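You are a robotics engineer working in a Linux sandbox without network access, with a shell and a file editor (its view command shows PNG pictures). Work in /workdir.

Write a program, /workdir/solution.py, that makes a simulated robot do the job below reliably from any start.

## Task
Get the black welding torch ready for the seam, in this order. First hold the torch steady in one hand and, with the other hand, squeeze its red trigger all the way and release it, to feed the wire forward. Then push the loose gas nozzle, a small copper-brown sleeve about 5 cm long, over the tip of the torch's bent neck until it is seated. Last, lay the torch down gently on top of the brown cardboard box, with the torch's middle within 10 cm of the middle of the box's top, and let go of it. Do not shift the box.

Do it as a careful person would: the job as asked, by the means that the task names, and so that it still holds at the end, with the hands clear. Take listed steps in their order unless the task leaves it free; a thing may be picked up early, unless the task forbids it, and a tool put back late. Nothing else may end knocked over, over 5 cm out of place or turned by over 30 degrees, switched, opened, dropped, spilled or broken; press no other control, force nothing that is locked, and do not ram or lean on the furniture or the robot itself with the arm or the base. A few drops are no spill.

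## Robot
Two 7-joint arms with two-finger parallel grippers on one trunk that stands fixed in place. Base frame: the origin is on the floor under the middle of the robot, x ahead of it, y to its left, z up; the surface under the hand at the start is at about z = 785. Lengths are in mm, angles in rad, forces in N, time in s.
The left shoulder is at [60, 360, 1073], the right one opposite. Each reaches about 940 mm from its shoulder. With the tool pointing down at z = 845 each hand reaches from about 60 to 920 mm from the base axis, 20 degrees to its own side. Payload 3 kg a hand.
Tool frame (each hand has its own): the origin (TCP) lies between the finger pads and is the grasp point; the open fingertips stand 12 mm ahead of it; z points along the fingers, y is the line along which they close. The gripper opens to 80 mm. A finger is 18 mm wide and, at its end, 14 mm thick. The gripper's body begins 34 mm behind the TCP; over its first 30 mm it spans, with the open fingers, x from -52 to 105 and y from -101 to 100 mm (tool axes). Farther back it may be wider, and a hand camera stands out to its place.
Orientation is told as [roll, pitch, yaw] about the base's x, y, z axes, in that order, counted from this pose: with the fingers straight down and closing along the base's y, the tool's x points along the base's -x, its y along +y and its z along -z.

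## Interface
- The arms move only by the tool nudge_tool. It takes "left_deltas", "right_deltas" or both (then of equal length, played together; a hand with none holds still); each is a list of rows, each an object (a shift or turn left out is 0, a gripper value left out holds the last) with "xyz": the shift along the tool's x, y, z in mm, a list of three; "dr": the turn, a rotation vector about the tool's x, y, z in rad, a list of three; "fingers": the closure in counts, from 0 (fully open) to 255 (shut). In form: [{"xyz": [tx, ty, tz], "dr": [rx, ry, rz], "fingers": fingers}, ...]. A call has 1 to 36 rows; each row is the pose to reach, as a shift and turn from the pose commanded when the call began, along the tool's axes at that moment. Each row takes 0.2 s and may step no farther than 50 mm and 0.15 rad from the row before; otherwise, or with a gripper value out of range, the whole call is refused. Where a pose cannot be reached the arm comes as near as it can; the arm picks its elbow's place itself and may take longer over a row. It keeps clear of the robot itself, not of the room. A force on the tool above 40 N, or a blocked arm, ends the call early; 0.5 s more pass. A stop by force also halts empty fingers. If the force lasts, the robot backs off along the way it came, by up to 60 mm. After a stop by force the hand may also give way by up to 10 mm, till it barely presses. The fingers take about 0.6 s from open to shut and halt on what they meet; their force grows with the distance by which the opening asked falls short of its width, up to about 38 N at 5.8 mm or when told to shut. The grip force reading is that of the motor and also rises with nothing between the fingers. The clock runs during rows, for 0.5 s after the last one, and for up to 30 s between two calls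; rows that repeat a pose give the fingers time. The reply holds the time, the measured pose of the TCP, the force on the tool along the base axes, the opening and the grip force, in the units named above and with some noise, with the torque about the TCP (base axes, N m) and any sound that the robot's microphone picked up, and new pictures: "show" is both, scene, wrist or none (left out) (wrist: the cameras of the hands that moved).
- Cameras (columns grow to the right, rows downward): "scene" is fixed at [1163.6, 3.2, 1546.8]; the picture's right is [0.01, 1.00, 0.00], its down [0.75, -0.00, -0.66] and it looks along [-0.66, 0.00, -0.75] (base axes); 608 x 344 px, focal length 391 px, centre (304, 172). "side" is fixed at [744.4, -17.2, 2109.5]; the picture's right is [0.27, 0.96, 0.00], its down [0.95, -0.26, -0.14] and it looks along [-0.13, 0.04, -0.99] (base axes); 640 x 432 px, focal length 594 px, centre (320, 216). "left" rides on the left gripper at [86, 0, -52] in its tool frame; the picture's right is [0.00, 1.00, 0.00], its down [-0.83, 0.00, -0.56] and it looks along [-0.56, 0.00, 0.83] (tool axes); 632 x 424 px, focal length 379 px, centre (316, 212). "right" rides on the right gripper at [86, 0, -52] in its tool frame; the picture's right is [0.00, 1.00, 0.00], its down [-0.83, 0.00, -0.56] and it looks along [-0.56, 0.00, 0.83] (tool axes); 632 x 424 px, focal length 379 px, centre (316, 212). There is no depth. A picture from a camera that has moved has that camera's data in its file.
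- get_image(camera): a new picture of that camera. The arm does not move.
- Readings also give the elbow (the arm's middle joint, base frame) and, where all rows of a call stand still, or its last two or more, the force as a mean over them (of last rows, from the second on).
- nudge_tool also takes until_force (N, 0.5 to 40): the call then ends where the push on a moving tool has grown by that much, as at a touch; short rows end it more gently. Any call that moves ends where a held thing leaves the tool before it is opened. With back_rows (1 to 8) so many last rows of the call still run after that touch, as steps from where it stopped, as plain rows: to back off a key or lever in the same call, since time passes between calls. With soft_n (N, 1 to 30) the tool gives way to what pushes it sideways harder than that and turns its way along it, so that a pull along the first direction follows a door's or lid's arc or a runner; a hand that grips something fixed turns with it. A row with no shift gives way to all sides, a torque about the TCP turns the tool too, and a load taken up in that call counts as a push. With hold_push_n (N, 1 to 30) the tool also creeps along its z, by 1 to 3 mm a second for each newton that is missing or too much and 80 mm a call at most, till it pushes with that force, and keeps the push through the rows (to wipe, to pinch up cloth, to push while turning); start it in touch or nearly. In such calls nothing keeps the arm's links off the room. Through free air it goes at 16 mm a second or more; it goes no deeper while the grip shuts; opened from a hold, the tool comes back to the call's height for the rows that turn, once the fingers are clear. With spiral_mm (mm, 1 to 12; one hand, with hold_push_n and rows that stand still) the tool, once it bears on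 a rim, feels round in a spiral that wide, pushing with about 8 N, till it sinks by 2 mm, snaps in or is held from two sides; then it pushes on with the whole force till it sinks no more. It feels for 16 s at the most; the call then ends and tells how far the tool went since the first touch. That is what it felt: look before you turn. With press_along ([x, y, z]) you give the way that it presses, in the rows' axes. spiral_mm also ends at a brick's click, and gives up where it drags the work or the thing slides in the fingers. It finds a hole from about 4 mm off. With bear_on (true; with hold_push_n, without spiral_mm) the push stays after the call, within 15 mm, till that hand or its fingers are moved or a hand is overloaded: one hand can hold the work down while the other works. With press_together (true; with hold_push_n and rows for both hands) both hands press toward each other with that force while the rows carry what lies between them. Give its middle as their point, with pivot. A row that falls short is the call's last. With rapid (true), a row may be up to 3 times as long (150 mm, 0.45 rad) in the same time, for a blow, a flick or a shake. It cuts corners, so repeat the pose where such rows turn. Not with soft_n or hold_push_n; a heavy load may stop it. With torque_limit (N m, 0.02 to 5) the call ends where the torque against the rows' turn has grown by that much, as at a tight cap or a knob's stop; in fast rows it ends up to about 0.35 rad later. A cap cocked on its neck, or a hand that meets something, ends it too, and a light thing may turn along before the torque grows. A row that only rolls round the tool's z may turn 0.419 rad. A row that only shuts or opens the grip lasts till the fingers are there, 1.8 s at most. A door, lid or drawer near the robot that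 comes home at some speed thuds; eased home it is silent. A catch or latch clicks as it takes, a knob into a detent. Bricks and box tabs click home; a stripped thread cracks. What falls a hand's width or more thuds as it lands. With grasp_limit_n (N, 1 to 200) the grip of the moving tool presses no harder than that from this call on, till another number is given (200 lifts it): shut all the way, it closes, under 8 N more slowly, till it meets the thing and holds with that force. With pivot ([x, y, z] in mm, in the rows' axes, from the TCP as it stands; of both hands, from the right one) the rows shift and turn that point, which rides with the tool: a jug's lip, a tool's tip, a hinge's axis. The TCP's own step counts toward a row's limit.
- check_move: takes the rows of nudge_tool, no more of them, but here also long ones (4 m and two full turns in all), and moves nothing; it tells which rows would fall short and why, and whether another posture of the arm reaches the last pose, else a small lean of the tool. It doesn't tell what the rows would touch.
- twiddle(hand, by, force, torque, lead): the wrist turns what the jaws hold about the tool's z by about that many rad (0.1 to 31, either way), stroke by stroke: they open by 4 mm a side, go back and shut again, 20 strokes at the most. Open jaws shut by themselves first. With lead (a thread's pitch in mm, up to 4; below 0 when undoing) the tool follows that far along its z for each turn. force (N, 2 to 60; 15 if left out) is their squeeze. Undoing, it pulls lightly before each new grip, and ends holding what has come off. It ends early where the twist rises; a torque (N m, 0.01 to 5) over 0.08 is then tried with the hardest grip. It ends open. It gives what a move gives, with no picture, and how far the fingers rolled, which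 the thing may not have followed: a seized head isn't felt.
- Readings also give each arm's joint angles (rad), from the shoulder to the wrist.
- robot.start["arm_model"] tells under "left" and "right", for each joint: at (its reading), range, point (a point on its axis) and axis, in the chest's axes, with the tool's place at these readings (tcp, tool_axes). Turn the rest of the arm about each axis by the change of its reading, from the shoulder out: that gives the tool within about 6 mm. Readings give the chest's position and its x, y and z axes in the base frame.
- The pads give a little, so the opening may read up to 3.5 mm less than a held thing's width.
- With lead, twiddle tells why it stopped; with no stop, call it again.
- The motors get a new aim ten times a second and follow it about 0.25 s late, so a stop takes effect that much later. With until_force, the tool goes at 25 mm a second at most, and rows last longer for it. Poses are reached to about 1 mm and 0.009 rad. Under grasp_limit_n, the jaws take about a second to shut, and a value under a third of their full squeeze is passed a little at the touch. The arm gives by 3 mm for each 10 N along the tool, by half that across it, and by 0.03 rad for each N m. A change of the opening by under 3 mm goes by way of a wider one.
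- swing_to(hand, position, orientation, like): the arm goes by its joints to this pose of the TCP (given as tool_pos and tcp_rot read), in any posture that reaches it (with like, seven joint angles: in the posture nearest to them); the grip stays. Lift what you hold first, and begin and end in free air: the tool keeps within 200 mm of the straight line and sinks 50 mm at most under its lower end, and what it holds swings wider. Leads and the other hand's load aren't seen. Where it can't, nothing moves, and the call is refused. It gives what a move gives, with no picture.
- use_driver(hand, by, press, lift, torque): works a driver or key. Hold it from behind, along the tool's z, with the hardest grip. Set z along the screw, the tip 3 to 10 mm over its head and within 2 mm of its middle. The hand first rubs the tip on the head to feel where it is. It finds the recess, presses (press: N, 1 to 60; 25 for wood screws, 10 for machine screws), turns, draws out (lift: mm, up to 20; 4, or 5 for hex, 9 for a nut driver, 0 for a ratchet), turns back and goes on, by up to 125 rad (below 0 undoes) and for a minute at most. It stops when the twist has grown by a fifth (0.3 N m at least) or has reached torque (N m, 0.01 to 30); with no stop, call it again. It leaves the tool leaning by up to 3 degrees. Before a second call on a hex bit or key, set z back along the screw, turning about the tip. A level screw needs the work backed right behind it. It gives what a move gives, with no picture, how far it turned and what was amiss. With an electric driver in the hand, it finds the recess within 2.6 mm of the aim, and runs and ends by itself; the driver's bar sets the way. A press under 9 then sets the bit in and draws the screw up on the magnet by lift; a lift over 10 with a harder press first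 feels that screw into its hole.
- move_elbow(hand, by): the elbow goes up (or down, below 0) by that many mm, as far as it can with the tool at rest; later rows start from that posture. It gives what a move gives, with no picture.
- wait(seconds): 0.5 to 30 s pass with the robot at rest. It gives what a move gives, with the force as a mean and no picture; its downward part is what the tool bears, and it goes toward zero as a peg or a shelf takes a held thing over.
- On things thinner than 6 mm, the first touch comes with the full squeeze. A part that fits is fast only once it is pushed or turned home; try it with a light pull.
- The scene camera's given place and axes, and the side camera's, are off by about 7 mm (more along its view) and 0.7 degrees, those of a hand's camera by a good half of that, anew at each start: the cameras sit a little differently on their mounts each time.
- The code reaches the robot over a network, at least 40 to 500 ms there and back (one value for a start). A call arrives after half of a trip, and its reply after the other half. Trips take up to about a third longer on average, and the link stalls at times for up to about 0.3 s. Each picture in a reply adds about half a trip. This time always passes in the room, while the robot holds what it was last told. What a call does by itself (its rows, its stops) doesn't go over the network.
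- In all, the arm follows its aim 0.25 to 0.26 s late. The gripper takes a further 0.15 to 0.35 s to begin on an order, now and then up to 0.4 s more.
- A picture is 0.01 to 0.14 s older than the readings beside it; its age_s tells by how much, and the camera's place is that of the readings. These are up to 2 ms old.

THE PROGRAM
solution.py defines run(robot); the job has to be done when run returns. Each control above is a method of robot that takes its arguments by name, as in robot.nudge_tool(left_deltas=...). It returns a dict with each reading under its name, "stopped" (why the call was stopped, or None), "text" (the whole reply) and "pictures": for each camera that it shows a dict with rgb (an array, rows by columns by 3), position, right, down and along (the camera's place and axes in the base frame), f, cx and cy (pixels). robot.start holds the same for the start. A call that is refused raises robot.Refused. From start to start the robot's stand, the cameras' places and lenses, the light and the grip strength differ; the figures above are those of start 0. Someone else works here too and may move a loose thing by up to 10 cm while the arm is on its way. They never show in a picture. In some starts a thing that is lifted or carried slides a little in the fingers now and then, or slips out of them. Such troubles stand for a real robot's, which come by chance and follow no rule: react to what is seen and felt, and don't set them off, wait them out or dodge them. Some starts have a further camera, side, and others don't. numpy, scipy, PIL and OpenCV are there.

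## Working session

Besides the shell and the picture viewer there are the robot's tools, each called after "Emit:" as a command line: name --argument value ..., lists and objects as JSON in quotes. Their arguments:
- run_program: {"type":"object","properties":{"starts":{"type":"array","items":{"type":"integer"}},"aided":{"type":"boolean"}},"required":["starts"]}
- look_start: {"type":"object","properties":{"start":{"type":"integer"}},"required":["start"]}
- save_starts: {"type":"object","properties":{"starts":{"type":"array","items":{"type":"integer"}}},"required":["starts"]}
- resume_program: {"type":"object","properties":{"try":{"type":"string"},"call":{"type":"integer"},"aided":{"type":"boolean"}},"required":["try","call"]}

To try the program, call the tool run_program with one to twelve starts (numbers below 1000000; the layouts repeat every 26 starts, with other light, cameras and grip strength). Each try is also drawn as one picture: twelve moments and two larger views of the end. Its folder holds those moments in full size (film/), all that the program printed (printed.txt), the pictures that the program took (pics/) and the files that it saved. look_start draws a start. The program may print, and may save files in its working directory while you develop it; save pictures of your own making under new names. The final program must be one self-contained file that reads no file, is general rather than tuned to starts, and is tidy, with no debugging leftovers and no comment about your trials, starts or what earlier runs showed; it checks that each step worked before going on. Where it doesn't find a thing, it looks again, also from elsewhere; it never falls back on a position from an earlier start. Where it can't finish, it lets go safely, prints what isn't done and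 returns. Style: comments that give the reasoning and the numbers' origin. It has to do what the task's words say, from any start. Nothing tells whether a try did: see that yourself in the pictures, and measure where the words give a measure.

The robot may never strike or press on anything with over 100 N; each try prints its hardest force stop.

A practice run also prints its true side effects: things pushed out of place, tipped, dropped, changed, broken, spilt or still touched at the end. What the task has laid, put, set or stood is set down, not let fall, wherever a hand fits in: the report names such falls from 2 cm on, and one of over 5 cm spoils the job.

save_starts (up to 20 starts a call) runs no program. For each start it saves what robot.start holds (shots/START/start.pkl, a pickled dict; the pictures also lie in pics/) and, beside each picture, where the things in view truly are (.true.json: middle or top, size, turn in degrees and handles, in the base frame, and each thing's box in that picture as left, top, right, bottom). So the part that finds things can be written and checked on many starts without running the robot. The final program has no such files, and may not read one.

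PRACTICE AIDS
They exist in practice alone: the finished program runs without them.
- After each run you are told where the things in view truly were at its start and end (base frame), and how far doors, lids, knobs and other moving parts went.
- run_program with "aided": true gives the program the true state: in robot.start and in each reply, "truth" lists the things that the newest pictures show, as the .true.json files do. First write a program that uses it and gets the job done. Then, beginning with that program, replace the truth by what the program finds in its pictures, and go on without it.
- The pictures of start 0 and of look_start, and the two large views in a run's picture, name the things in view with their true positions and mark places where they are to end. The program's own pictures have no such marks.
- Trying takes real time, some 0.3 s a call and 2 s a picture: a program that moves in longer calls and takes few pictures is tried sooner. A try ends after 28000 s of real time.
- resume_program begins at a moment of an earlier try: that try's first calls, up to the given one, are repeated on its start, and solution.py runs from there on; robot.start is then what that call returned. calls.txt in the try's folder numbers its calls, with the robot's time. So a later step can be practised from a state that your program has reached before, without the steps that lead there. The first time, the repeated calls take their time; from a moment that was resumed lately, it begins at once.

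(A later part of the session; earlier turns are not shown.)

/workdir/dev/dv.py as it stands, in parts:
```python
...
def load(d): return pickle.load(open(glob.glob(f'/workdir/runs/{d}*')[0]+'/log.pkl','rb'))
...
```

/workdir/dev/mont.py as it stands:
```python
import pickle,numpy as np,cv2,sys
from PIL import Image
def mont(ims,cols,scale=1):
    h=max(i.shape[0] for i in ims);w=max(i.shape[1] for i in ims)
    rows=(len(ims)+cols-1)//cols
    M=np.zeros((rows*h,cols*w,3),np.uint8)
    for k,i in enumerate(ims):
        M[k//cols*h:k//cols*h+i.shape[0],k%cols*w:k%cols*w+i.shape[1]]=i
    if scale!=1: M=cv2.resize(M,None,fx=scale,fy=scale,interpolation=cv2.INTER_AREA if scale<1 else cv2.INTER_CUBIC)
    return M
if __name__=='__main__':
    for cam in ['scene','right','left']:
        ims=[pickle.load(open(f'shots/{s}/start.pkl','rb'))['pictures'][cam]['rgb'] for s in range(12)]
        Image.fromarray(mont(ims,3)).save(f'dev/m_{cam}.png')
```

```bash
cd /workdir; cat dev/p1_base.py dev/p2_shapes.py
```

```text
"""Feed the wire of a welding torch, push its gas nozzle on and lay it on the carton.

The hand cameras are first calibrated on the table's stains; things are then found by
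fitting their outlines to pictures from two sides.  The right hand holds the torch, the
left one works the trigger and the nozzle.  Before each step the program looks how things
stand, so after a slip, or when a thing has been moved, it goes on from what it sees.

Lengths are in mm, angles in rad, forces in N.  A pose is a pair (place, axes); the
axes are the columns of a 3 x 3 matrix, in the robot's base frame.
"""
from collections import namedtuple

import cv2
import numpy as np
from scipy.ndimage import maximum_filter
from scipy.optimize import least_squares
from scipy.spatial.distance import cdist
from scipy.spatial.transform import Rotation

# ----------------------------------------------------------------------------- geometry

X, Y, Z = np.eye(3)
DOWN = np.diag([-1.0, 1.0, -1.0])  # the tool's axes at roll = pitch = yaw = 0


class Trouble(Exception):
    """A step did not work; the text says what was seen or felt."""


def unit(v):
    v = np.asarray(v, float)
    return v / np.maximum(np.linalg.norm(v, axis=-1, keepdims=True), 1e-9)


def turn(vector):
    """The matrix (or matrices) of a rotation vector."""
    return Rotation.from_rotvec(np.asarray(vector, float)).as_matrix()


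def turn_of(matrix):
    return Rotation.from_matrix(matrix).as_rotvec()


def axes(z, x):
    """Right-handed axes with this z, and with x as near to the given one as can be."""
    z = unit(z)
    x = unit(x - z * np.dot(x, z))
    return np.column_stack([x, np.cross(z, x), z])


def heading(v):
    return np.arctan2(v[1], v[0])


def level(angle):
    """The level direction with this heading."""
    return np.array([np.cos(angle), np.sin(angle), 0.0])


def wrap(angle):
    return (angle + np.pi) % (2 * np.pi) - np.pi


class Pose(namedtuple("Pose", "p R")):
    def at(self, local):
        """Points given in this frame, in the base frame."""
        return self.p + np.asarray(local, float) @ self.R.T

    def local(self, points):
        return (np.asarray(points, float) - self.p) @ self.R

    def __mul__(self, other):
        return Pose(self.at(other.p), self.R @ other.R)

    def inverse(self):
        return Pose(-self.p @ self.R, self.R.T)

    def shifted(self, by):
        return Pose(self.p + by, self.R)

    def turned(self, vector, about):
        """This pose after a turn (base axes) about a point."""
        Q = turn(vector)
        return Pose(about + Q @ (self.p - about), Q @ self.R)


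# ------------------------------------------------------------------- the things' shapes

DARK, WARM, RED, PLAIN = range(4)  # how a part looks; PLAIN: told by its outline alone
RIM_ANGLES = np.radians([0, 40, -40, 90, -90, 140, -140, 180])  # from the camera's side


class Shape:
    """A thing as a chain of round slices, for drawing its outline from any side.

    parts: (look, function of s giving the centre line, [(s, radius), ...], spacing).
    rims:  (centre, axis, radius, face) of sharp circular edges; face is +1 or -1 where
           the whole circle shows from that end of the axis, +2 or -2 where it shows
           from there only, as a hole's does, and 0 for a mere seam.
    """

    def __init__(self, parts, rims):
        rows = []
        for look, line, profile, spacing in parts:
            s_at, r_at = np.transpose(profile)
            count = max(2, round((s_at[-1] - s_at[0]) / spacing))
            for s in s_at[0] + (np.arange(count) + 0.5) / count * (s_at[-1] - s_at[0]):
                slope = np.interp(s + 0.5, s_at, r_at) - np.interp(s - 0.5, s_at, r_at)
                along = unit(line(s + 0.1) - line(s - 0.1))
                rows.append([*line(s), *along, np.interp(s, s_at, r_at), slope, look])
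        rows = np.array(rows)
        self.centre, self.along = rows[:, :3], rows[:, 3:6]
        self.radius, self.slope, self.look = rows[:, 6], rows[:, 7], rows[:, 8].astype(int)
        rims = np.array([np.hstack(rim) for rim in rims], float).reshape(-1, 8)
        self.rims = rims[:, :3], rims[:, 3:6], rims[:, 6], rims[:, 7]
        # A thick black part merges with its own shadow, so its outline counts less.
        trust = np.where((self.look == DARK) & (self.radius > 10), 0.15, 1.0)
        self.trust = np.concatenate([trust, trust, np.ones(len(RIM_ANGLES) * len(rims))])

    def outline(self, eye):
        """Edge points, their directions and whether they show, all in the thing's frame.

        eye holds one place of the camera (in that frame) for each pose to be tried.
        The two sides of all slices come first, then the rims.
        """
        ray = self.centre - eye[:, None]
        ray -= self.along * np.sum(ray * self.along, -1, keepdims=True)
        gap = np.linalg.norm(ray, axis=-1, keepdims=True)
        ray /= gap + 1e-9
        side = np.cross(self.along, ray)
        radius, slope = self.radius[:, None], self.slope[:, None]
        # From close by, the line of sight grazes a slice a little short of its middle.
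        short = np.minimum(radius / (gap + 1e-9), 0.95)
        points, runs, shows = [], [], []
        for sign in (1, -1):
            out = sign * side * np.sqrt(1 - short ** 2) - ray * short
            points.append(self.centre + radius * out)
            runs.append(self.along + slope * out)
            shows.append(gap[..., 0] > 1.3 * self.radius)
        centre, axis, radius, face = self.rims
        back = eye[:, None] - centre
        ahead = np.sum(back * axis, -1)
        near = unit(back - axis * ahead[..., None])
        side = np.cross(axis, near)
        for angle in RIM_ANGLES:
            points.append(centre + radius[:, None] * (near * np.cos(angle) + side * np.sin(angle)))
            runs.append(side * np.cos(angle) - near * np.sin(angle))
            facing = ahead * np.sign(face) > 0.3 * np.linalg.norm(back, axis=-1)
            shows.append(facing | (abs(face) < 2) & (abs(angle) < 1))
        return np.concatenate(points, 1), np.concatenate(runs, 1), np.concatenate(shows, 1)


# The torch's frame: x runs along the handle toward the neck, from the front screw; y is
# the side of the trigger, to which the neck also bends.  The sizes were measured in
# top views of the torch, taken with a calibrated hand camera.
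BEND, BEND_RADIUS = np.radians(50), 36.0
KNEE = np.array([125.4, 0.0, 0.0])  # where the handle's axis and the tip's axis meet
LEAD_IN = BEND_RADIUS * np.tan(BEND / 2)  # from either end of the bend to the knee
TIP_AXIS = np.array([np.cos(BEND), np.sin(BEND), 0.0])
COLLAR_BACK, COLLAR, HOLDER_END, TIP_END = 38.2, 44.2, 72.5, 97.6  # along the tip's axis


def handle_line(s):
    return s * X


def tip_line(s):
    return KNEE + s * TIP_AXIS


def bend_line(s):
    start = KNEE - LEAD_IN * X
    return start + BEND_RADIUS * (np.sin(s / BEND_RADIUS) * X + (1 - np.cos(s / BEND_RADIUS)) * Y)


HANDLE_PARTS = [
    (DARK, handle_line, [(-182, 8.5), (-140, 12.5)], 10),
    (DARK, handle_line, [(-138, 13), (-125, 19), (-102, 17.2), (-36, 16.8), (-12, 18.6), (21, 17.3), (29, 11)], 7),
    (RED, lambda s: s * X + 25.3 * Y, [(-44, 4.4), (5, 4.4)], 6),
    (WARM, handle_line, [(30, 10), (39, 10)], 4),
    (WARM, handle_line, [(42, 6.5), (KNEE[0] - LEAD_IN, 6.5)], 5)]
HANDLE_RIMS = [(29 * X, X, 10, 0), (40 * X, X, 10, 0)]
BEND_PARTS = [
    (WARM, bend_line, [(0, 6.5), (BEND * BEND_RADIUS, 6.5)], 4),
    (WARM, tip_line, [(LEAD_IN, 6.5), (COLLAR_BACK - 2, 6.5)], 4),
    (DARK, tip_line, [(COLLAR_BACK + 1, 8.8), (COLLAR - 1, 8.8)], 2)]
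BEND_RIMS = [(tip_line(COLLAR_BACK), TIP_AXIS, 8.8, 0), (tip_line(COLLAR), TIP_AXIS, 8.8, 0)]
TIP_PARTS = [
    (WARM, tip_line, [(COLLAR + 3, 5.05), (HOLDER_END - 1, 5.05)], 3),
    (WARM, tip_line, [(HOLDER_END + 2, 2.4), (TIP_END - 1, 2.4)], 3)]
TIP_RIMS = [(tip_line(HOLDER_END), TIP_AXIS, 5.05, 0), (tip_line(TIP_END), TIP_AXIS, 2.4, 0)]
TORCH = Shape(HANDLE_PARTS + BEND_PARTS + TIP_PARTS, HANDLE_RIMS + BEND_RIMS + TIP_RIMS)
TIP = Shape(BEND_PARTS + TIP_PARTS, BEND_RIMS + TIP_RIMS)

# The nozzle's frame: z runs from its narrow end to its mouth, the wide end, which goes
# onto the torch first and on which it stands.  Measured like the torch.
NOZZLE_LENGTH, NOZZLE_RADIUS = 53.0, 8.8
NOZZLE_MIDDLE = NOZZLE_LENGTH / 2 * Z
NOZZLE = Shape(
    [(WARM, lambda s: s * Z, [(1, 7.3), (18, NOZZLE_RADIUS), (46, NOZZLE_RADIUS)], 2.5),
     (WARM, lambda s: s * Z, [(47, 9.35), (NOZZLE_LENGTH, 9.35)], 2)],
    [(0 * Z, Z, 7.2, -1), (0 * Z, Z, 5.6, -2), (NOZZLE_LENGTH * Z, Z, 9.35, 1)])

# The carton's frame lies in the middle of its top, whose four edges are all that is drawn.
CARTON_HALF, CARTON_HEIGHT = 100.0, 70.0
CARTON = Shape(
    [(PLAIN, lambda s, out=out: CARTON_HALF * out + s * np.cross(Z, out), [(-90, 0), (90, 0)], 12)
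     for out in (X, Y, -X, -Y)], [])
```

```bash
cd /workdir; cat dev/p3_vision.py
```

```text
# ----------------------------------------------------------------------------- pictures

def ramp(value, low, high):
    return np.clip((value - low) / (high - low), 0, 1)


class View:
    """A picture with its camera.  mount is the correction of the camera's given pose."""

    def __init__(self, picture, mount=np.zeros(6), hidden=()):
        self.picture = picture
        u, _, vt = np.linalg.svd(np.column_stack([picture[k] for k in ("right", "down", "along")]))
        self.given = Pose(np.array(picture["position"], float), u @ vt)
        self.f = picture["f"]
        self.middle = np.array([picture["cx"], picture["cy"]]) - 0.5
        self.height, self.width = picture["rgb"].shape[:2]
        self.set_mount(mount)
        # Logarithms make contrasts independent of the exposure, and taking off the
        # picture's median removes the colour cast.
        self.log = np.log(picture["rgb"].astype(np.float32) + 8)
        self.log -= np.median(self.log[::4, ::4].reshape(-1, 3), 0)
        self.clear = np.ones((self.height, self.width), np.uint8)
        for corners in hidden:
            pixels, depth = self.project(corners)
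            if depth.min() > 5:
                cv2.fillConvexPoly(self.clear, cv2.convexHull(pixels.round().astype(np.int32)), 0)
        self.cache = {}

    def set_mount(self, mount):
        self.camera = self.given * Pose(mount[:3], turn(mount[3:6]))

    def hide(self, shape, pose):
        """Takes a known thing, and 2 mm round it, out of what the picture is taken to show."""
        for pixel, depth, radius in zip(*self.project(pose.at(shape.centre)), shape.radius):
            if depth > 30:
                cv2.circle(self.clear, pixel.round().astype(int).tolist(), int((radius + 2) * self.f / depth), 0, -1)

    def project(self, points):
        seen = self.camera.local(points)
        return self.middle + self.f * seen[..., :2] / np.maximum(seen[..., 2:], 1), seen[..., 2]

    def on_level(self, pixels, z):
        """Where the lines of sight through these pixels meet the level z."""
        rays = np.column_stack([(pixels - self.middle) / self.f, np.ones(len(pixels))]) @ self.camera.R.T
        return self.camera.p + rays * ((z - self.camera.p[2]) / rays[:, 2:])

    def shows(self, pixels, depth):
        u, v = pixels[..., 0], pixels[..., 1]
        inside = (depth > 15) & (u > 2) & (u < self.width - 3) & (v > 2) & (v < self.height - 3)
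        return inside & (self.pick(self.clear, pixels) > 0)

    def pick(self, image, pixels):
        u = np.clip(pixels[..., 0] + 0.5, 0, self.width - 1).astype(np.int32)
        v = np.clip(pixels[..., 1] + 0.5, 0, self.height - 1).astype(np.int32)
        return image[v, u]

    def channels(self, blur):
        """Brightness, red over green and green over blue."""
        red, green, blue = cv2.split(cv2.GaussianBlur(self.log, (0, 0), blur))
        return (red + green + blue) / 3, red - green, green - blue

    def tint(self):
        """High on the nozzle, highlights and all; rust and bare copper are redder."""
        _, red, yellow = self.channels(1.0)
        return np.minimum(yellow - 0.6 * red, 0.12)

    def contrast(self):
        """Three channels for finding edges; colour differences are small, so count more."""
        if "contrast" not in self.cache:
            bright, (_, red, yellow) = self.channels(0.7)[0], self.channels(1.2)
            self.cache["contrast"] = cv2.merge([bright, 2 * red, 2 * yellow])
        return self.cache["contrast"]

    def cues(self, blur=0):
        """Edge direction (as a doubled angle, 2 channels) and how DARK, WARM and RED it is."""
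        if 0 not in self.cache:
            du, dv = (cv2.Sobel(self.contrast(), cv2.CV_32F, *d, scale=1 / 8) for d in ((1, 0), (0, 1)))
            a, b = (du * du - dv * dv).sum(2), 2 * (du * dv).sum(2)
            # Steps of over about 4 % a pixel count alike; the table's stains stay below.
            strength = np.hypot(a, b) + 0.04 ** 2
            bright, red, yellow = self.channels(1.0)
            dark = ramp(-bright, 0.1, 0.4) * (1 - ramp(red, 0.1, 0.2))
            warm = ramp(red + yellow, 0.05, 0.22)
            self.cache[0] = np.dstack([a / strength, b / strength, dark, warm, ramp(red, 0.15, 0.32)])
        if blur not in self.cache:
            soft = np.dstack([cv2.GaussianBlur(c, (0, 0), blur) for c in np.moveaxis(self.cache[0], 2, 0)])
            soft[..., :2] *= np.hypot(1, blur / 1.5)  # gives a line back the height it lost
            self.cache[blur] = soft
        return self.cache[blur]


class Map:
    """A grid of square cells on a level plane; rows run along x, columns along y."""

    def __init__(self, middle, half, cell):
        self.corner, self.cell = np.asarray(middle, float)[:2] - half, cell
        self.size = int(2 * half / cell)

    def to_pixels(self, view, z):
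        """The homography from (column, row) to the view's pixels."""
        lens = np.array([[view.f, 0, view.middle[0]], [0, view.f, view.middle[1]], [0, 0, 1]])
        origin = np.append(self.corner, z) - view.camera.p
        return lens @ view.camera.R.T @ np.column_stack([self.cell * Y, self.cell * X, origin])

    def draw(self, view, image, z):
        """The image laid on the level z, and the cells that the view shows."""
        H, size = self.to_pixels(view, z), (self.size, self.size)
        flags = cv2.INTER_LINEAR | cv2.WARP_INVERSE_MAP
        rows, columns = np.ogrid[:self.size, :self.size]
        seen = cv2.warpPerspective(view.clear.astype(np.float32), H, size, flags=flags) > 0.99
        seen &= H[2, 0] * columns + H[2, 1] * rows + H[2, 2] > 0
        return cv2.warpPerspective(image, H, size, flags=flags, borderMode=cv2.BORDER_REPLICATE), seen

    def place(self, row, column):
        return self.corner + self.cell * np.stack([row, column], -1)


def peaks(score, spacing, count):
    """Rows and columns of the highest local maxima."""
    rows, columns = np.nonzero((score == maximum_filter(score, spacing)) & (score > 0))
    order = np.argsort(-score[rows, columns])[:count]
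    return zip(rows[order], columns[order])


def match_stains(first, second, grid, z):
    """Pixel pairs that show the same patch of the table's stains in two views."""
    layers = []
    for view in (first, second):
        image, seen = grid.draw(view, view.log.mean(2), z)
        image = cv2.GaussianBlur(image, (0, 0), 1) - cv2.GaussianBlur(image, (0, 0), 5)
        layers.append((image, seen))
    (a, seen_a), (b, seen_b) = layers
    half, reach = 14, 16  # in cells: the patch, and how far a camera's error may move it
    size = 2 * (half + reach) + 1
    usable = cv2.erode((seen_a & seen_b).astype(np.uint8), np.ones((size, size), np.uint8), borderValue=0)
    pairs = []
    for row, column in np.argwhere(usable[::20, ::20]) * 20:
        patch = a[row - half:row + half + 1, column - half:column + half + 1]
        field = b[row - half - reach:row + half + reach + 1, column - half - reach:column + half + reach + 1]
        fit = cv2.matchTemplate(field, patch, cv2.TM_CCOEFF_NORMED)
        _, best, _, (i, j) = cv2.minMaxLoc(fit)
        if best < 0.7 or not (0 < i < 2 * reach and 0 < j < 2 * reach):
            continue
        n = fit[j - 1:j + 2, i - 1:i + 2].astype(float)
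        cross = (n[2, 2] + n[0, 0] - n[0, 2] - n[2, 0]) / 4
        bend = -np.array([[n[1, 0] + n[1, 2] - 2 * best, cross], [cross, n[0, 1] + n[2, 1] - 2 * best]])
        if np.linalg.eigvalsh(bend)[0] < 0.02:  # a straight edge fixes only one direction
            continue
        fine = np.linalg.solve(bend, [(n[1, 2] - n[1, 0]) / 2, (n[2, 1] - n[0, 1]) / 2])
        pairs.append([[column, row], [column + i - reach + fine[0], row + j - reach + fine[1]]])
    if not pairs:
        return np.zeros((0, 2)), np.zeros((0, 2))
    pairs = np.array(pairs, float)
    return [cv2.perspectiveTransform(pairs[None, :, k], grid.to_pixels(view, z))[0]
            for k, view in enumerate((first, second))]


def calibrate(views, middle, table):
    """A hand camera's true seat on its mount, and the table's height.

    The seat is off by some 4 mm, far too much for the nozzle.  But the table's stains
    must fall on the same spots from whichever side the hand looks at them, and that
    fixes it to a few tenths of a mm.  Returns (mount, table, the spots that agree).
    """
    grid = Map(middle, 280, 0.8)
    x = np.zeros(7)
    spread = np.array([6, 6, 6, 0.01, 0.01, 0.01, 3])
    for _ in range(2):
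        matches = [(a, b, *match_stains(a, b, grid, table + x[6]))
                   for k, a in enumerate(views) for b in views[:k]]

        def misses(x):
            for view in views:
                view.set_mount(x[:6])
            return np.concatenate([(a.on_level(p, table + x[6]) - b.on_level(q, table + x[6]))[:, :2]
                                   for a, b, p, q in matches])

        for scale in (2.0, 0.3):  # things that stand on the table give false matches
            x = least_squares(lambda x: np.append(misses(x), 0.3 * x / spread), x,
                              x_scale=spread, loss="cauchy", f_scale=scale).x
        agreeing = np.linalg.norm(misses(x), axis=1) < 0.5
    spots = np.concatenate([a.on_level(p, table + x[6]) for a, _, p, _ in matches])
    return x[:6], table + x[6], spots[agreeing]


# ---------------------------------------------------------- fitting a shape to pictures

def project_outline(shape, view, p, R):
    """The outline in a view for many poses: pixels, unit normals, and whether they show."""
    points, runs, shows = shape.outline(np.einsum("ni,nij->nj", view.camera.p - p, R))
    to_base = R.transpose(0, 2, 1)
    pixels, depth = view.project(p[:, None] + points @ to_base)
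    run = view.project(p[:, None] + (points + 0.5 * runs) @ to_base)[0] - pixels
    return points, pixels, unit(run[..., ::-1] * [1, -1]), shows & view.shows(pixels, depth)


def likeness(shape, views, p, R, slack):
    """How well each pose fits the views, from 0 to about 1, forgiving slack mm of error.

    Half of it comes from edges that run along the outline, half from each slice having
    its part's colour.  What a view doesn't show counts as middling.
    """
    total, count = 0.0, len(shape.radius)
    looks = np.minimum(shape.look, RED)
    weight = np.where(shape.look == RED, 2.0, 1.0) * (shape.look != PLAIN)
    for view in views:
        _, pixels, normal, shows = project_outline(shape, view, p, R)
        centres, depth = view.project(p[:, None] + shape.centre @ R.transpose(0, 2, 1))
        distance = np.median(depth.clip(40))
        blur = 2.0 ** np.clip(np.round(np.log2(slack * view.f / distance)), 0, 5)
        cues = view.cues(blur)
        cue = view.pick(cues, pixels)
        nu, nv = normal[..., 0], normal[..., 1]
        edge = np.clip(cue[..., 0] * (nu * nu - nv * nv) + cue[..., 1] * 2 * nu * nv, -0.3, 1)
        edge = np.where(shows, edge, 0.3)
        colour = np.take_along_axis(view.pick(cues, centres), 2 + looks[None, :, None], 2)[..., 0]
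        colour = np.where(view.shows(centres, depth), colour, 0.4)
        total += 0.5 * edge[:, :2 * count].mean(1) + 0.5 * colour @ weight / max(weight.sum(), 1)
    return total / len(views)


def vary(pose, pivot, steps):
    """Poses for rows of steps: shifts and turns about a pivot, all in the thing's frame."""
    R = pose.R @ turn(steps[:, 3:])
    return pose.at(pivot + steps[:, :3]) - R @ pivot, R


def search(shape, views, guess, pivot, spread, slacks, tries=1500):
    """The best-fitting pose within about the spread (3 shifts, 3 turns) of a guess."""
    random = np.random.default_rng(0)
    spread = np.asarray(spread, float)
    reach = np.sqrt(np.mean(np.cross(np.eye(3)[:, None], shape.centre - pivot) ** 2, 1).sum(1))
    steps = random.normal(size=(tries, 6)) * spread
    steps[0] = 0
    for slack in slacks:
        stride = np.minimum(spread, slack * np.append(np.ones(3), 1 / (reach + 1)))
        for scale in (1.5, 0.7):
            score = likeness(shape, views, *vary(guess, pivot, steps), slack)
            score -= 0.004 * np.sum((steps / spread) ** 2, 1)
            best = steps[np.argsort(-score)[:8]]
            steps = np.repeat(best, 30, 0)
            steps += random.normal(size=steps.shape) * stride * scale * (np.arange(240) % 30 > 0)[:, None]
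    p, R = vary(guess, pivot, best[:1])
    return Pose(p[0], R[0])


def find_edges(view, pixels, normal, reach):
    """How far along each normal the nearest clear edge lies (pixels), and its strength."""
    offsets = np.arange(-reach - 1, reach + 1.01, 0.5)
    profile = 0
    for aside in (-1.5, 0, 1.5):
        line = (pixels + aside * normal[:, ::-1] * [1, -1])[:, None] + offsets[:, None] * normal[:, None]
        profile = profile + cv2.remap(view.contrast(), line.astype(np.float32), None, cv2.INTER_LINEAR,
                                      borderMode=cv2.BORDER_REPLICATE) / 3
    step = np.linalg.norm(profile[:, 2:] - profile[:, :-2], axis=2)
    before, here, after = step[:, :-2], step[:, 1:-1], step[:, 2:]
    offsets = offsets[2:-2]
    merit = np.sqrt(here) * ((here >= before) & (here > after)) * np.exp(-(offsets / reach) ** 2)
    at = np.arange(len(pixels)), merit.argmax(1)
    fine = 0.25 * (after[at] - before[at]) / np.maximum(2 * here[at] - before[at] - after[at], 1e-6)
    return offsets[at[1]] + fine, np.where(merit[at] > 0, here[at], 0)


def refine(shape, views, pose, pivot, spread, guess=None):
    """Moves the outline onto the edges, to a fraction of a pixel.

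    The spread ties what the views leave open to the guess.  Returns the pose and the
    share of the visible outline that lies within a pixel, or from close by 0.5 mm, of an edge.
    """
    guess = guess or pose
    spread = np.asarray(spread, float)
    nudges = np.diag([0.1, 0.1, 0.1, 0.001, 0.001, 0.001])
    for reach in (6, 5, 4, 3, 3, 2.5, 2.5):
        p, R = vary(pose, pivot, nudges)
        slopes, misses, weights = [], [], []
        for view in views:
            points, pixels, normal, shows = (a[0] for a in project_outline(shape, view, pose.p[None], pose.R[None]))
            if shows.any():
                points, pixels, normal = points[shows], pixels[shows], normal[shows]
                miss, strength = find_edges(view, pixels, normal, reach)
                moved = view.project(p[:, None] + points @ R.transpose(0, 2, 1))[0] - pixels
                slopes.append(np.sum(moved * normal, -1).T / nudges.diagonal())
                misses.append(miss)
                weights.append(ramp(strength, 0.012, 0.06) * shape.trust[shows])
        if not misses:
            return pose, 0.0
        slopes, misses, weights = map(np.concatenate, (slopes, misses, weights))
        off = np.append(guess.local(pose.at(pivot)) - pivot, turn_of(guess.R.T @ pose.R))
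        step = np.zeros(6)
        for _ in range(4):
            # Neighbouring edge points err alike, so together they count as a quarter.
            w = 0.25 * weights / (1 + ((misses - slopes @ step) / (0.35 * reach)) ** 2) ** 2
            step = np.linalg.solve(slopes.T * w @ slopes + np.diag(spread ** -2),
                                   slopes.T @ (w * misses) - off / spread ** 2)
        p, R = vary(pose, pivot, step[None])
        pose = Pose(p[0], R[0])
    near = max(1, 0.5 * views[0].f / np.linalg.norm(views[0].camera.p - pose.at(pivot)))
    return pose, float(np.mean((abs(misses - slopes @ step) < near) & (weights > 0.03)))
```

```bash
cd /workdir; cat dev/p4_find.py
```

```text
# ------------------------------------------------------------------------ finding things

TRIGGER = np.array([-19.0, 25.3, 0.0])  # its middle, in the torch's frame
TORCH_AXIS_HEIGHT = 19.0                # over what it lies on
# How far a lying torch may be rolled.  On the table it lies level, and a fit that was free
# to roll would settle on the neck's shadow; on the carton its neck overhangs and sinks.
LEVEL, OVERHANGING = 0.02, 0.2
BENCH = (np.array([700.0, 0.0]), 520)   # the middle and half the side of all that is searched


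def best_of(shape, views, poses, slack, count):
    p, R = (np.array(column) for column in zip(*poses))
    return [poses[k] for k in np.argsort(-likeness(shape, views, p, R, slack))[:count]]


def rate(shape, views, pose):
    return float(likeness(shape, views, pose.p[None], pose.R[None], 1)[0])


def find_torch(views, ground, roll):
    """The torch lying on a level: every red spot is tried as its trigger, in all headings."""
    poses = []
    for view in views:
        red = view.cues(2)[..., 4] * view.clear
        spots = np.array([(u, v) for v, u in peaks(red - 0.2, 25, 5)], float).reshape(-1, 2)
        for spot in view.on_level(spots, ground + TORCH_AXIS_HEIGHT):
            for yaw in np.radians(np.arange(0, 360, 8)):
                for up in (Z, -Z):
                    R = axes(up, level(yaw))
                    poses += [Pose(spot - R @ (TRIGGER + slide * X), R) for slide in (-15, 0, 15)]
    if not poses:
        return None, 0.0
    fits = [fit_lying_torch(views, pose, roll) for pose in best_of(TORCH, views, poses, 8, 3)]
    return max(fits, key=lambda fit: fit[1])


def fit_lying_torch(views, guess, roll):
    pose = search(TORCH, views, guess, np.zeros(3), [10, 10, 2, roll, 0.03, 0.08], (8, 4, 2), 600)
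    pose, _ = refine(TORCH, views, pose, np.zeros(3), [5, 5, 1.5, roll / 2, 0.02, 0.1], guess)
    return pose, rate(TORCH, views, pose)


def find_carton(views, table):
    """The carton's top: the one large patch that is yellowish from all sides."""
    grid, top = Map(*BENCH, 4), table + CARTON_HEIGHT
    total, count = 0.0, 1e-3
    for view in views:
        yellow, seen = grid.draw(view, ramp(view.channels(2)[2], 0.06, 0.16), top)
        total, count = total + yellow * seen, count + seen
    side = int(2 * CARTON_HALF / grid.cell)
    share = cv2.blur(np.float32(total / count), (side, side), borderType=cv2.BORDER_CONSTANT)
    guess = Pose(np.append(grid.place(*np.unravel_index(share.argmax(), share.shape)), top), np.eye(3))
    pose = search(CARTON, views, guess, np.zeros(3), [20, 20, 0.5, 0.002, 0.002, 0.4], (8, 4, 2))
    pose, on_edges = refine(CARTON, views, pose, np.zeros(3), [5, 5, 2, 0.005, 0.005, 0.1])
    return pose, on_edges if share.max() > 0.2 else 0.0


def find_standing_nozzle(views, table):
    """From above the nozzle is a black hole in a bright ring, 53 mm over the table."""
    grid, top = Map(*BENCH, 1), table + NOZZLE_LENGTH
    poses = []
    for view in views:
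        bright, seen = grid.draw(view, view.channels(0.5)[0], top)
        ring = cv2.dilate(bright, np.ones((3, 3), np.uint8))
        rim = np.min([np.roll(ring, np.round(6.5 * np.array([np.cos(a), np.sin(a)])).astype(int), (0, 1))
                      for a in np.radians(np.arange(0, 360, 45))], 0)
        depth = (rim - cv2.dilate(bright, np.ones((4, 4), np.uint8))) * seen
        poses += [Pose(np.append(grid.place(*at), top), DOWN) for at in peaks(depth - 0.15, 15, 4)]
    if not poses:
        return None, 0.0
    fits = [refine(NOZZLE, views, guess, np.zeros(3), [3, 3, 1, 0.005, 0.005, 0.005])
            for guess in best_of(NOZZLE, views, poses, 1, 3)]
    return max(fits, key=lambda fit: fit[1])


def lying_nozzle(middle, yaw):
    R = axes(level(yaw), Z)
    return Pose(middle - R @ NOZZLE_MIDDLE, R)


def find_lying_nozzle(views, table, torch):
    """On its side the nozzle is a short bar, yellower than what lies all around it.

    Its highlights run along it like false outlines, so the colour has to place it first.
    """
    grid, height = Map(*BENCH, 2), table + NOZZLE_RADIUS
    layers = [grid.draw(view, view.tint(), height) for view in views]
    tint, seen = np.mean([layer[0] for layer in layers], 0), np.all([layer[1] for layer in layers], 0)
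    rows, columns = np.mgrid[-18:19, -18:19] * grid.cell
    yaws, scores = np.radians(np.arange(0, 180, 7.5)), []
    # The bar itself and a strip on each of its four sides: middle, half length, half width.
    strips = [(0, 0, 26, 8.5), (0, 13, 24, 3), (0, -13, 24, 3), (31, 0, 3, 7), (-31, 0, 3, 7)]
    for yaw in yaws:
        along, across = rows * np.cos(yaw) + columns * np.sin(yaw), columns * np.cos(yaw) - rows * np.sin(yaw)
        patches = [ramp(long - abs(along - a), -1, 1) * ramp(wide - abs(across - b), -1, 1)
                   for a, b, long, wide in strips]
        inside, *around = (cv2.filter2D(tint, -1, patch / patch.sum()) for patch in patches)
        scores.append(inside - np.sort(around, 0)[2:].mean(0))  # something may lie against one side
    seen = cv2.erode(seen.astype(np.uint8), np.ones((25, 25), np.uint8))
    neck, fits = torch.at(TORCH.centre)[:, :2], [(None, 0.0)]
    for view in views:  # the nozzle may have rolled against the neck, which then covers a flank
        view.hide(TORCH, torch)
    for at in peaks((np.max(scores, 0) - 0.012) * seen, 15, 4):
        spot = grid.place(*at)
        if np.linalg.norm(neck - spot, axis=1).min() > 7:
            yaw = yaws[np.argmax([score[at] for score in scores])]
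            fits.append(fit_lying_nozzle(views, lying_nozzle(np.append(spot, height), yaw)))
    return max(fits, key=lambda fit: fit[1])


def fit_lying_nozzle(views, guess):
    """From several guesses, and both ways round, since the ends differ by only 3.5 mm in width."""
    poses = [guess.turned((half_turn + yaw) * Z, guess.at(NOZZLE_MIDDLE)).shifted(aside * guess.R[:, 1])
             for half_turn in (0, np.pi) for yaw, aside in ((0, 0), (0.06, 0), (-0.06, 0), (0, 1.5), (0, -1.5))]
    return max((refine(NOZZLE, views, pose, NOZZLE_MIDDLE, [1, 3, 3, 0.1, 0.01, 0.001]) for pose in poses),
               key=lambda fit: fit[1])


def nozzle_on(torch, s):
    """The nozzle on the tip's axis, with its mouth at s."""
    return Pose(torch.at(tip_line(s + NOZZLE_LENGTH)), axes(-torch.R @ TIP_AXIS, Z))


def mouth_at(torch, nozzle):
    """Where along the tip's axis the nozzle's mouth is."""
    return (torch.local(nozzle.at(NOZZLE_LENGTH * Z)) - KNEE) @ TIP_AXIS


def stands_out(views, p, R):
    """How much yellower the nozzle's outline is inside than just outside, for many poses.

    Only its narrow half counts: over the other half even a bare tip is of yellow brass.
    """
    centres, beyond = (p[:, None] + np.arange(*span)[:, None] * R[:, None, :, 2] for span in ((1, 24, 2), (-5, 0, 2)))
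    steps = []
    for view in views:
        tint = view.tint()
        aside = unit(np.cross(R[:, None, :, 2], centres - view.camera.p))

        def mean(points):
            pixels, depth = view.project(points)
            return np.where(view.shows(pixels, depth), view.pick(tint, pixels), 0.02).mean(1)

        sides = [(mean(centres + 6 * way), mean(centres + 11 * way), mean(beyond + 4 * way[:, :3]),
                  mean(centres[:, :3] + 4 * way[:, :3])) for way in (aside, -aside)]
        steps.append(np.min([(2 * (inside - outside) + end - past) / 3 for inside, outside, past, end in sides], 0))
    return np.mean(steps, 0)


def find_nozzle_on_tip(views, torch):
    """Seated, stuck part of the way, or hanging loosely from the tip's thin end.  None if the tip is bare."""
    random, seated = np.random.default_rng(0), nozzle_on(torch, COLLAR)
    steps = random.normal(size=(6000, 6)) * [4, 2.5, 0, 0.03, 0.05, 0]
    steps[:, 2] = -random.uniform(-4, TIP_END - COLLAR - 4, len(steps))
    score = stands_out(views, *vary(seated, NOZZLE_LENGTH * Z, steps))
    steps = np.repeat(steps[np.argsort(-score)[:10]], 100, 0) + random.normal(size=(1000, 6)) * [1, 1, 1, 0.01, 0.01, 0]
    score = stands_out(views, *vary(seated, NOZZLE_LENGTH * Z, steps))
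    p, R = vary(seated, NOZZLE_LENGTH * Z, steps[np.argsort(-score)[:10]].mean(0, keepdims=True))
    pose, _ = refine(NOZZLE, views, Pose(p[0], R[0]), NOZZLE_MIDDLE, [1, 1, 2, 0.02, 0.02, 0.001])
    say('on tip', mouth_at(torch, Pose(p[0], R[0])), mouth_at(torch, pose), 'score', float(score.max() * 100), _)
    return pose if score.max() > 0.025 else None  # a bare tip reaches 0.01, the nozzle about 0.06


def on_silhouette(view, p, R):
    """How well the nozzle's flanks and mouth lie on sharp edges with yellow inside only, for many poses."""
    _, pixels, normal, shows = project_outline(NOZZLE, view, p, R)
    radial = pixels - view.project(p + R @ NOZZLE_MIDDLE)[0][:, None]
    out = normal * np.sign(np.sum(normal * radial, -1, keepdims=True))

    def across(image, inside, outside):
        inner, outer = (cv2.remap(image, np.float32(pixels + by * out), None, cv2.INTER_LINEAR,
                                  borderMode=cv2.BORDER_REPLICATE) for by in (-inside, outside))
        return inner - outer

    # The flanks are dark for some pixels, so the colour is taken from deeper inside.
    good = (np.minimum(across(view.tint(), 5, 2) / 0.05, 1) +
            np.minimum(np.linalg.norm(across(view.contrast(), 1, 1), axis=2) / 0.15, 1))
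    flanks = 2 * len(NOZZLE.radius)
    mouth = flanks + 2 + 3 * np.arange(len(RIM_ANGLES))  # the last of the three rims
    near, far = mouth[:3], mouth[-3:]
    looks_in = np.linalg.norm(radial[:, far[-1]], axis=1) > np.linalg.norm(radial[:, near[0]], axis=1)
    return ((good * shows)[:, :flanks].sum(1) / np.maximum(shows[:, :flanks].sum(1), 8) +
            0.5 * np.where(looks_in, good[:, far].mean(1), good[:, near].mean(1)))


def find_held_nozzle(view, guess, grip):
    """Between the pads it can slide and tilt, but not go aside.  Its width tells its distance."""
    random, spread = np.random.default_rng(0), np.array([5, 0.3, 9, 0.004, 0.17, 1e-6])
    steps = random.normal(size=(4000, 6)) * spread
    for stride in (0.25, 0.1, 0.04, 0):
        score = on_silhouette(view, *vary(guess, grip, steps)) - 0.03 * np.sum((steps / spread) ** 2, 1)
        best = steps[np.argsort(-score)[:20]]
        steps = np.repeat(best, 50, 0) + random.normal(size=(1000, 6)) * [5, 2, 9, 0.03, 0.17, 0] * stride
    p, R = vary(guess, grip, best.mean(0, keepdims=True))
    return refine(NOZZLE, [view], Pose(p[0], R[0]), grip, [2, 0.3, 2, 0.01, 0.08, 0.001])
```

```bash
cd /workdir; cat dev/show.py; python3 - <<'E'
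import pickle
L=pickle.load(open('runs/030_start410/log.pkl','rb'))
for i,l in enumerate(L):
    if 26<i<75: print(i,l['tag'],l['last'][l['cam']+'_tool_pos'].round(), (l['last'][l['cam']+'_tcp_rot']*57.3).round())
E
python3 - <<'E'
import json,glob
for s in range(0,26):
    try:
        t=json.load(open(glob.glob(f'/workdir/shots/{s}/pics/*scene.true.json')[0]))
    except Exception as e: print(s,e); continue
    t=t if isinstance(t,list) else t.get('things',t)
    print(s,[(x['name'][:10],[round(v) for v in x.get('centre',x.get('top',[0]))][:2]) for x in t])
E
```

```text
import sys,pickle,numpy as np
sys.path.insert(0,'/workdir/dev')
from mont import mont
from PIL import Image
import cv2
L=pickle.load(open(sys.argv[1]+'/log.pkl','rb'))
idx=[int(a) for a in sys.argv[3].split(',')] if len(sys.argv)>3 else range(len(L))
ims=[]
for i in idx:
    im=L[i]['pic']['rgb'].copy(); cv2.putText(im,f"{i} {L[i]['tag']}",(5,16),0,.55,(255,255,0),1,cv2.LINE_AA); ims.append(im)
Image.fromarray(mont(ims,int(sys.argv[2]),float(sys.argv[4]) if len(sys.argv)>4 else 1)).save('/workdir/dev/v.png')
27 117 right [ 480.   -5. 1012.] [  0.  -0. -12.]
28 122 left [594. 223. 975.] [  0.  17. -36.]
29 124 left [550. 201. 965.] [ 0.  0. 22.]
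30 128 left [573. 206. 871.] [ -0. -30.  30.]
31 144 right [ 688. -101. 1087.] [ 0.  2. 42.]
32 146 right [ 573.   52. 1026.] [  0. -15. -16.]
33 148 right [ 554.  -51. 1030.] [ 0. 17. 45.]
34 151 right [ 478.   -8. 1008.] [ -0.   0. -12.]
35 154 left [558. 231. 933.] [  0.  17. -36.]
36 156 left [512. 209. 934.] [-0.  0. 21.]
37 159 left [555. 204. 950.] [  0.  17. -37.]
38 161 left [508. 182. 939.] [ 0.  0. 20.]
39 163 left [710. 211. 948.] [  0.  14. -35.]
40 165 left [662. 175. 936.] [-0. -3. 22.]
41 168 left [555. 403. 950.] [  0.  17. -26.]
42 170 left [513. 373. 940.] [-0.  0. 31.]
43 172 left [553.   4. 946.] [  0.  17. -46.]
44 174 left [509.  -9. 940.] [-0.  0. 10.]
45 177 left [710. 405. 950.] [ -0.  16. -27.]
46 179 left [671. 372. 939.] [ 0. -1. 30.]
47 182 left [704. 399. 852.] [   0.   33. -104.]
48 192 right [ 685.  -99. 1083.] [-0.  2. 42.]
49 195 right [ 577.   48. 1032.] [  0. -15. -16.]
50 197 right [ 555.  -50. 1029.] [ 0. 17. 45.]
51 199 right [ 477.   -8. 1009.] [ -0.  -0. -12.]
52 203 left [703. 443. 956.] [  0.  17. -25.]
53 206 left [668. 407. 948.] [ 0. -0. 32.]
54 209 left [702. 398. 849.] [   0.   33. -104.]
55 221 right [ 684. -102. 1084.] [-0.  2. 41.]
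56 223 right [ 577.   51. 1032.] [  0. -15. -15.]
57 226 right [ 553.  -52. 1028.] [ 0. 17. 45.]
58 228 right [ 477.   -7. 1008.] [  0.  -0. -12.]
59 231 left [704. 442. 957.] [  0.  17. -25.]
60 233 left [665. 409. 948.] [ 0. -0. 32.]
61 237 left [702. 398. 850.] [  -0.   33. -104.]
62 246 right [ 687. -100. 1084.] [-0.  2. 41.]
63 249 right [ 572.   47. 1032.] [  0. -15. -16.]
64 251 right [ 555.  -51. 1028.] [ 0. 17. 45.]
65 253 right [ 478.   -8. 1008.] [  0.   0. -12.]
66 257 left [704. 441. 952.] [ -0.  17. -25.]
67 259 left [666. 409. 952.] [ 0. -1. 32.]
68 263 left [702. 398. 852.] [  -0.   33. -104.]
69 272 right [ 684. -102. 1085.] [ 0.  2. 41.]
70 274 right [ 576.   49. 1031.] [ -0. -15. -15.]
71 277 right [ 555.  -49. 1026.] [ 0. 17. 45.]
72 279 right [ 477.   -8. 1006.] [  0.  -0. -12.]
73 282 left [708. 441. 956.] [ -0.  17. -25.]
74 284 left [663. 409. 947.] [-0. -1. 32.]
0 [('welding to', [532, -74]), ('torch trig', [552, -84]), ('wire carto', [790, -10]), ('gas nozzle', [600, 220]), ('butt joint', [764, 240]), ('butt joint', [816, 240]), ('angle brac', [787, -200]), ('fillet bas', [770, -200]), ('box sectio', [830, 442])]
1 [('welding to', [581, -124]), ('torch trig', [602, -134]), ('wire carto', [840, -60]), ('gas nozzle', [650, 170]), ('angle brac', [837, -250]), ('fillet bas', [820, -250]), ('butt joint', [814, 190]), ('butt joint', [866, 190]), ('near frame', [995, -208])]
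2 [('welding to', [531, -174]), ('torch trig', [551, -184]), ('wire carto', [790, -110]), ('gas nozzle', [600, 120]), ('butt joint', [764, 140]), ('butt joint', [816, 140]), ('box sectio', [830, 342]), ('square tub', [964, 311]), ('square tub', [967, 333]), ('fillet bas', [770, -300]), ('angle brac', [787, -300]), ('square tub', [970, 354])]
3 [('welding to', [532, -124]), ('torch trig', [552, -134]), ('wire carto', [790, -60]), ('gas nozzle', [600, 170]), ('angle brac', [787, -250]), ('fillet bas', [770, -250]), ('butt joint', [764, 190]), ('butt joint', [816, 190]), ('box sectio', [830, 392]), ('near frame', [946, -208]), ('torch cabl', [497, -662]), ('near clamp', [969, -481]), ('square tub', [964, 362]), ('square tub', [967, 383])]
4 [('welding to', [532, -74]), ('torch trig', [552, -84]), ('wire carto', [790, -10]), ('gas nozzle', [600, 220]), ('butt joint', [764, 240]), ('angle brac', [787, -200]), ('fillet bas', [770, -200]), ('butt joint', [816, 240]), ('box sectio', [830, 442]), ('near frame', [945, -158]), ('torch cabl', [497, -612]), ('near clamp', [969, -431]), ('square tub', [964, 411]), ('square tub', [967, 433]), ('square tub', [970, 454])]
5 [('welding to', [582, -124]), ('torch trig', [602, -134]), ('wire carto', [840, -60]), ('gas nozzle', [650, 170]), ('fillet bas', [820, -250]), ('angle brac', [837, -250]), ('torch cabl', [547, -662])]
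6 [('welding to', [531, -174]), ('torch trig', [551, -184]), ('wire carto', [790, -110]), ('gas nozzle', [600, 120]), ('butt joint', [764, 140]), ('angle brac', [787, -300]), ('fillet bas', [770, -300]), ('butt joint', [816, 140]), ('box sectio', [830, 342])]
7 [('welding to', [531, -124]), ('torch trig', [552, -134]), ('wire carto', [790, -60]), ('gas nozzle', [600, 170]), ('butt joint', [764, 190]), ('angle brac', [787, -250]), ('fillet bas', [770, -250]), ('butt joint', [816, 190]), ('box sectio', [830, 392]), ('near frame', [945, -208])]
8 [('welding to', [532, -74]), ('torch trig', [552, -84]), ('wire carto', [790, -10]), ('gas nozzle', [600, 220]), ('butt joint', [764, 240]), ('angle brac', [787, -200]), ('fillet bas', [770, -200]), ('butt joint', [816, 240]), ('box sectio', [830, 442]), ('near frame', [945, -158])]
9 [('welding to', [581, -124]), ('torch trig', [602, -134]), ('wire carto', [840, -60]), ('gas nozzle', [650, 170]), ('angle brac', [837, -250]), ('butt joint', [814, 190]), ('fillet bas', [820, -250]), ('butt joint', [866, 190])]
10 [('welding to', [531, -174]), ('torch trig', [551, -184]), ('wire carto', [790, -110]), ('gas nozzle', [600, 120]), ('angle brac', [787, -300]), ('fillet bas', [770, -300]), ('butt joint', [764, 140]), ('butt joint', [816, 140]), ('box sectio', [830, 342]), ('near frame', [945, -258])]
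11 [('welding to', [531, -124]), ('torch trig', [552, -134]), ('wire carto', [790, -60]), ('gas nozzle', [600, 170]), ('butt joint', [764, 190]), ('fillet bas', [770, -250]), ('angle brac', [787, -250]), ('butt joint', [816, 190]), ('box sectio', [830, 392])]
12 [('welding to', [532, -74]), ('torch trig', [552, -84]), ('wire carto', [790, -10]), ('gas nozzle', [600, 220]), ('angle brac', [787, -200]), ('fillet bas', [770, -200]), ('butt joint', [764, 240]), ('butt joint', [816, 240]), ('box sectio', [830, 442]), ('near frame', [945, -158]), ('square tub', [964, 411])]
13 [('welding to', [582, -124]), ('torch trig', [602, -134]), ('wire carto', [840, -60]), ('gas nozzle', [650, 170]), ('butt joint', [814, 190]), ('butt joint', [866, 190]), ('fillet bas', [820, -250]), ('angle brac', [837, -250]), ('box sectio', [880, 392])]
14 [('welding to', [532, -174]), ('torch trig', [552, -184]), ('wire carto', [790, -110]), ('gas nozzle', [600, 120]), ('angle brac', [787, -300]), ('fillet bas', [770, -300]), ('butt joint', [764, 140]), ('butt joint', [816, 140]), ('near frame', [946, -258])]
15 [('welding to', [532, -124]), ('torch trig', [552, -134]), ('wire carto', [790, -60]), ('gas nozzle', [600, 170]), ('butt joint', [764, 190]), ('butt joint', [816, 190]), ('angle brac', [787, -250]), ('fillet bas', [770, -250]), ('box sectio', [830, 392])]
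16 [('welding to', [532, -74]), ('torch trig', [552, -84]), ('wire carto', [790, -10]), ('angle brac', [787, -200]), ('fillet bas', [770, -200]), ('gas nozzle', [600, 220]), ('near frame', [945, -158]), ('butt joint', [764, 240]), ('near clamp', [969, -431]), ('near clamp', [1001, -431]), ('butt joint', [816, 240])]
17 [('welding to', [581, -124]), ('torch trig', [602, -134]), ('wire carto', [840, -60]), ('gas nozzle', [650, 170]), ('angle brac', [837, -250]), ('fillet bas', [820, -250]), ('butt joint', [814, 190]), ('butt joint', [866, 190])]
18 [('welding to', [532, -174]), ('torch trig', [552, -184]), ('wire carto', [790, -110]), ('gas nozzle', [600, 120]), ('butt joint', [764, 140]), ('butt joint', [816, 140]), ('box sectio', [830, 342]), ('square tub', [964, 312]), ('square tub', [967, 333]), ('fillet bas', [770, -300]), ('angle brac', [787, -300]), ('square tub', [970, 354])]
19 [('welding to', [531, -124]), ('torch trig', [552, -134]), ('wire carto', [790, -60]), ('gas nozzle', [600, 170]), ('angle brac', [787, -250]), ('fillet bas', [770, -250]), ('butt joint', [764, 190]), ('butt joint', [816, 190]), ('box sectio', [830, 392]), ('near frame', [945, -208]), ('square tub', [964, 361]), ('square tub', [967, 383]), ('square tub', [970, 404])]
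20 [('welding to', [532, -74]), ('torch trig', [552, -84]), ('wire carto', [790, -10]), ('gas nozzle', [600, 220]), ('butt joint', [764, 240]), ('butt joint', [816, 240]), ('box sectio', [830, 442]), ('angle brac', [787, -200]), ('fillet bas', [770, -200]), ('square tub', [964, 412]), ('square tub', [967, 433]), ('square tub', [970, 454])]
21 [('welding to', [581, -124]), ('torch trig', [602, -134]), ('wire carto', [840, -60]), ('gas nozzle', [650, 170]), ('butt joint', [814, 190]), ('butt joint', [866, 190]), ('angle brac', [837, -250]), ('fillet bas', [820, -250]), ('box sectio', [880, 392]), ('square tub', [1014, 361])]
22 [('welding to', [531, -174]), ('torch trig', [551, -184]), ('wire carto', [790, -110]), ('gas nozzle', [600, 120]), ('angle brac', [787, -300]), ('fillet bas', [770, -300]), ('butt joint', [764, 140]), ('butt joint', [816, 140]), ('box sectio', [830, 342])]
23 [('welding to', [531, -124]), ('torch trig', [552, -134]), ('wire carto', [790, -60]), ('gas nozzle', [600, 170]), ('angle brac', [787, -250]), ('fillet bas', [770, -250]), ('butt joint', [764, 190]), ('butt joint', [816, 190]), ('box sectio', [830, 392]), ('near frame', [945, -208])]
24 [('welding to', [532, -74]), ('torch trig', [552, -84]), ('wire carto', [790, -10]), ('gas nozzle', [600, 220]), ('angle brac', [787, -200]), ('fillet bas', [770, -200]), ('near frame', [946, -158]), ('butt joint', [764, 240]), ('near clamp', [969, -431]), ('near clamp', [1001, -431]), ('butt joint', [816, 240])]
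25 [('welding to', [581, -124]), ('torch trig', [602, -134]), ('wire carto', [840, -60]), ('gas nozzle', [650, 170]), ('butt joint', [814, 190]), ('butt joint', [866, 190]), ('box sectio', [880, 392])]
```

```bash
cd /workdir; python3 dev/show.py runs/030_start410 2 45,46,47,52 0.9
```

```text
(no output)
```

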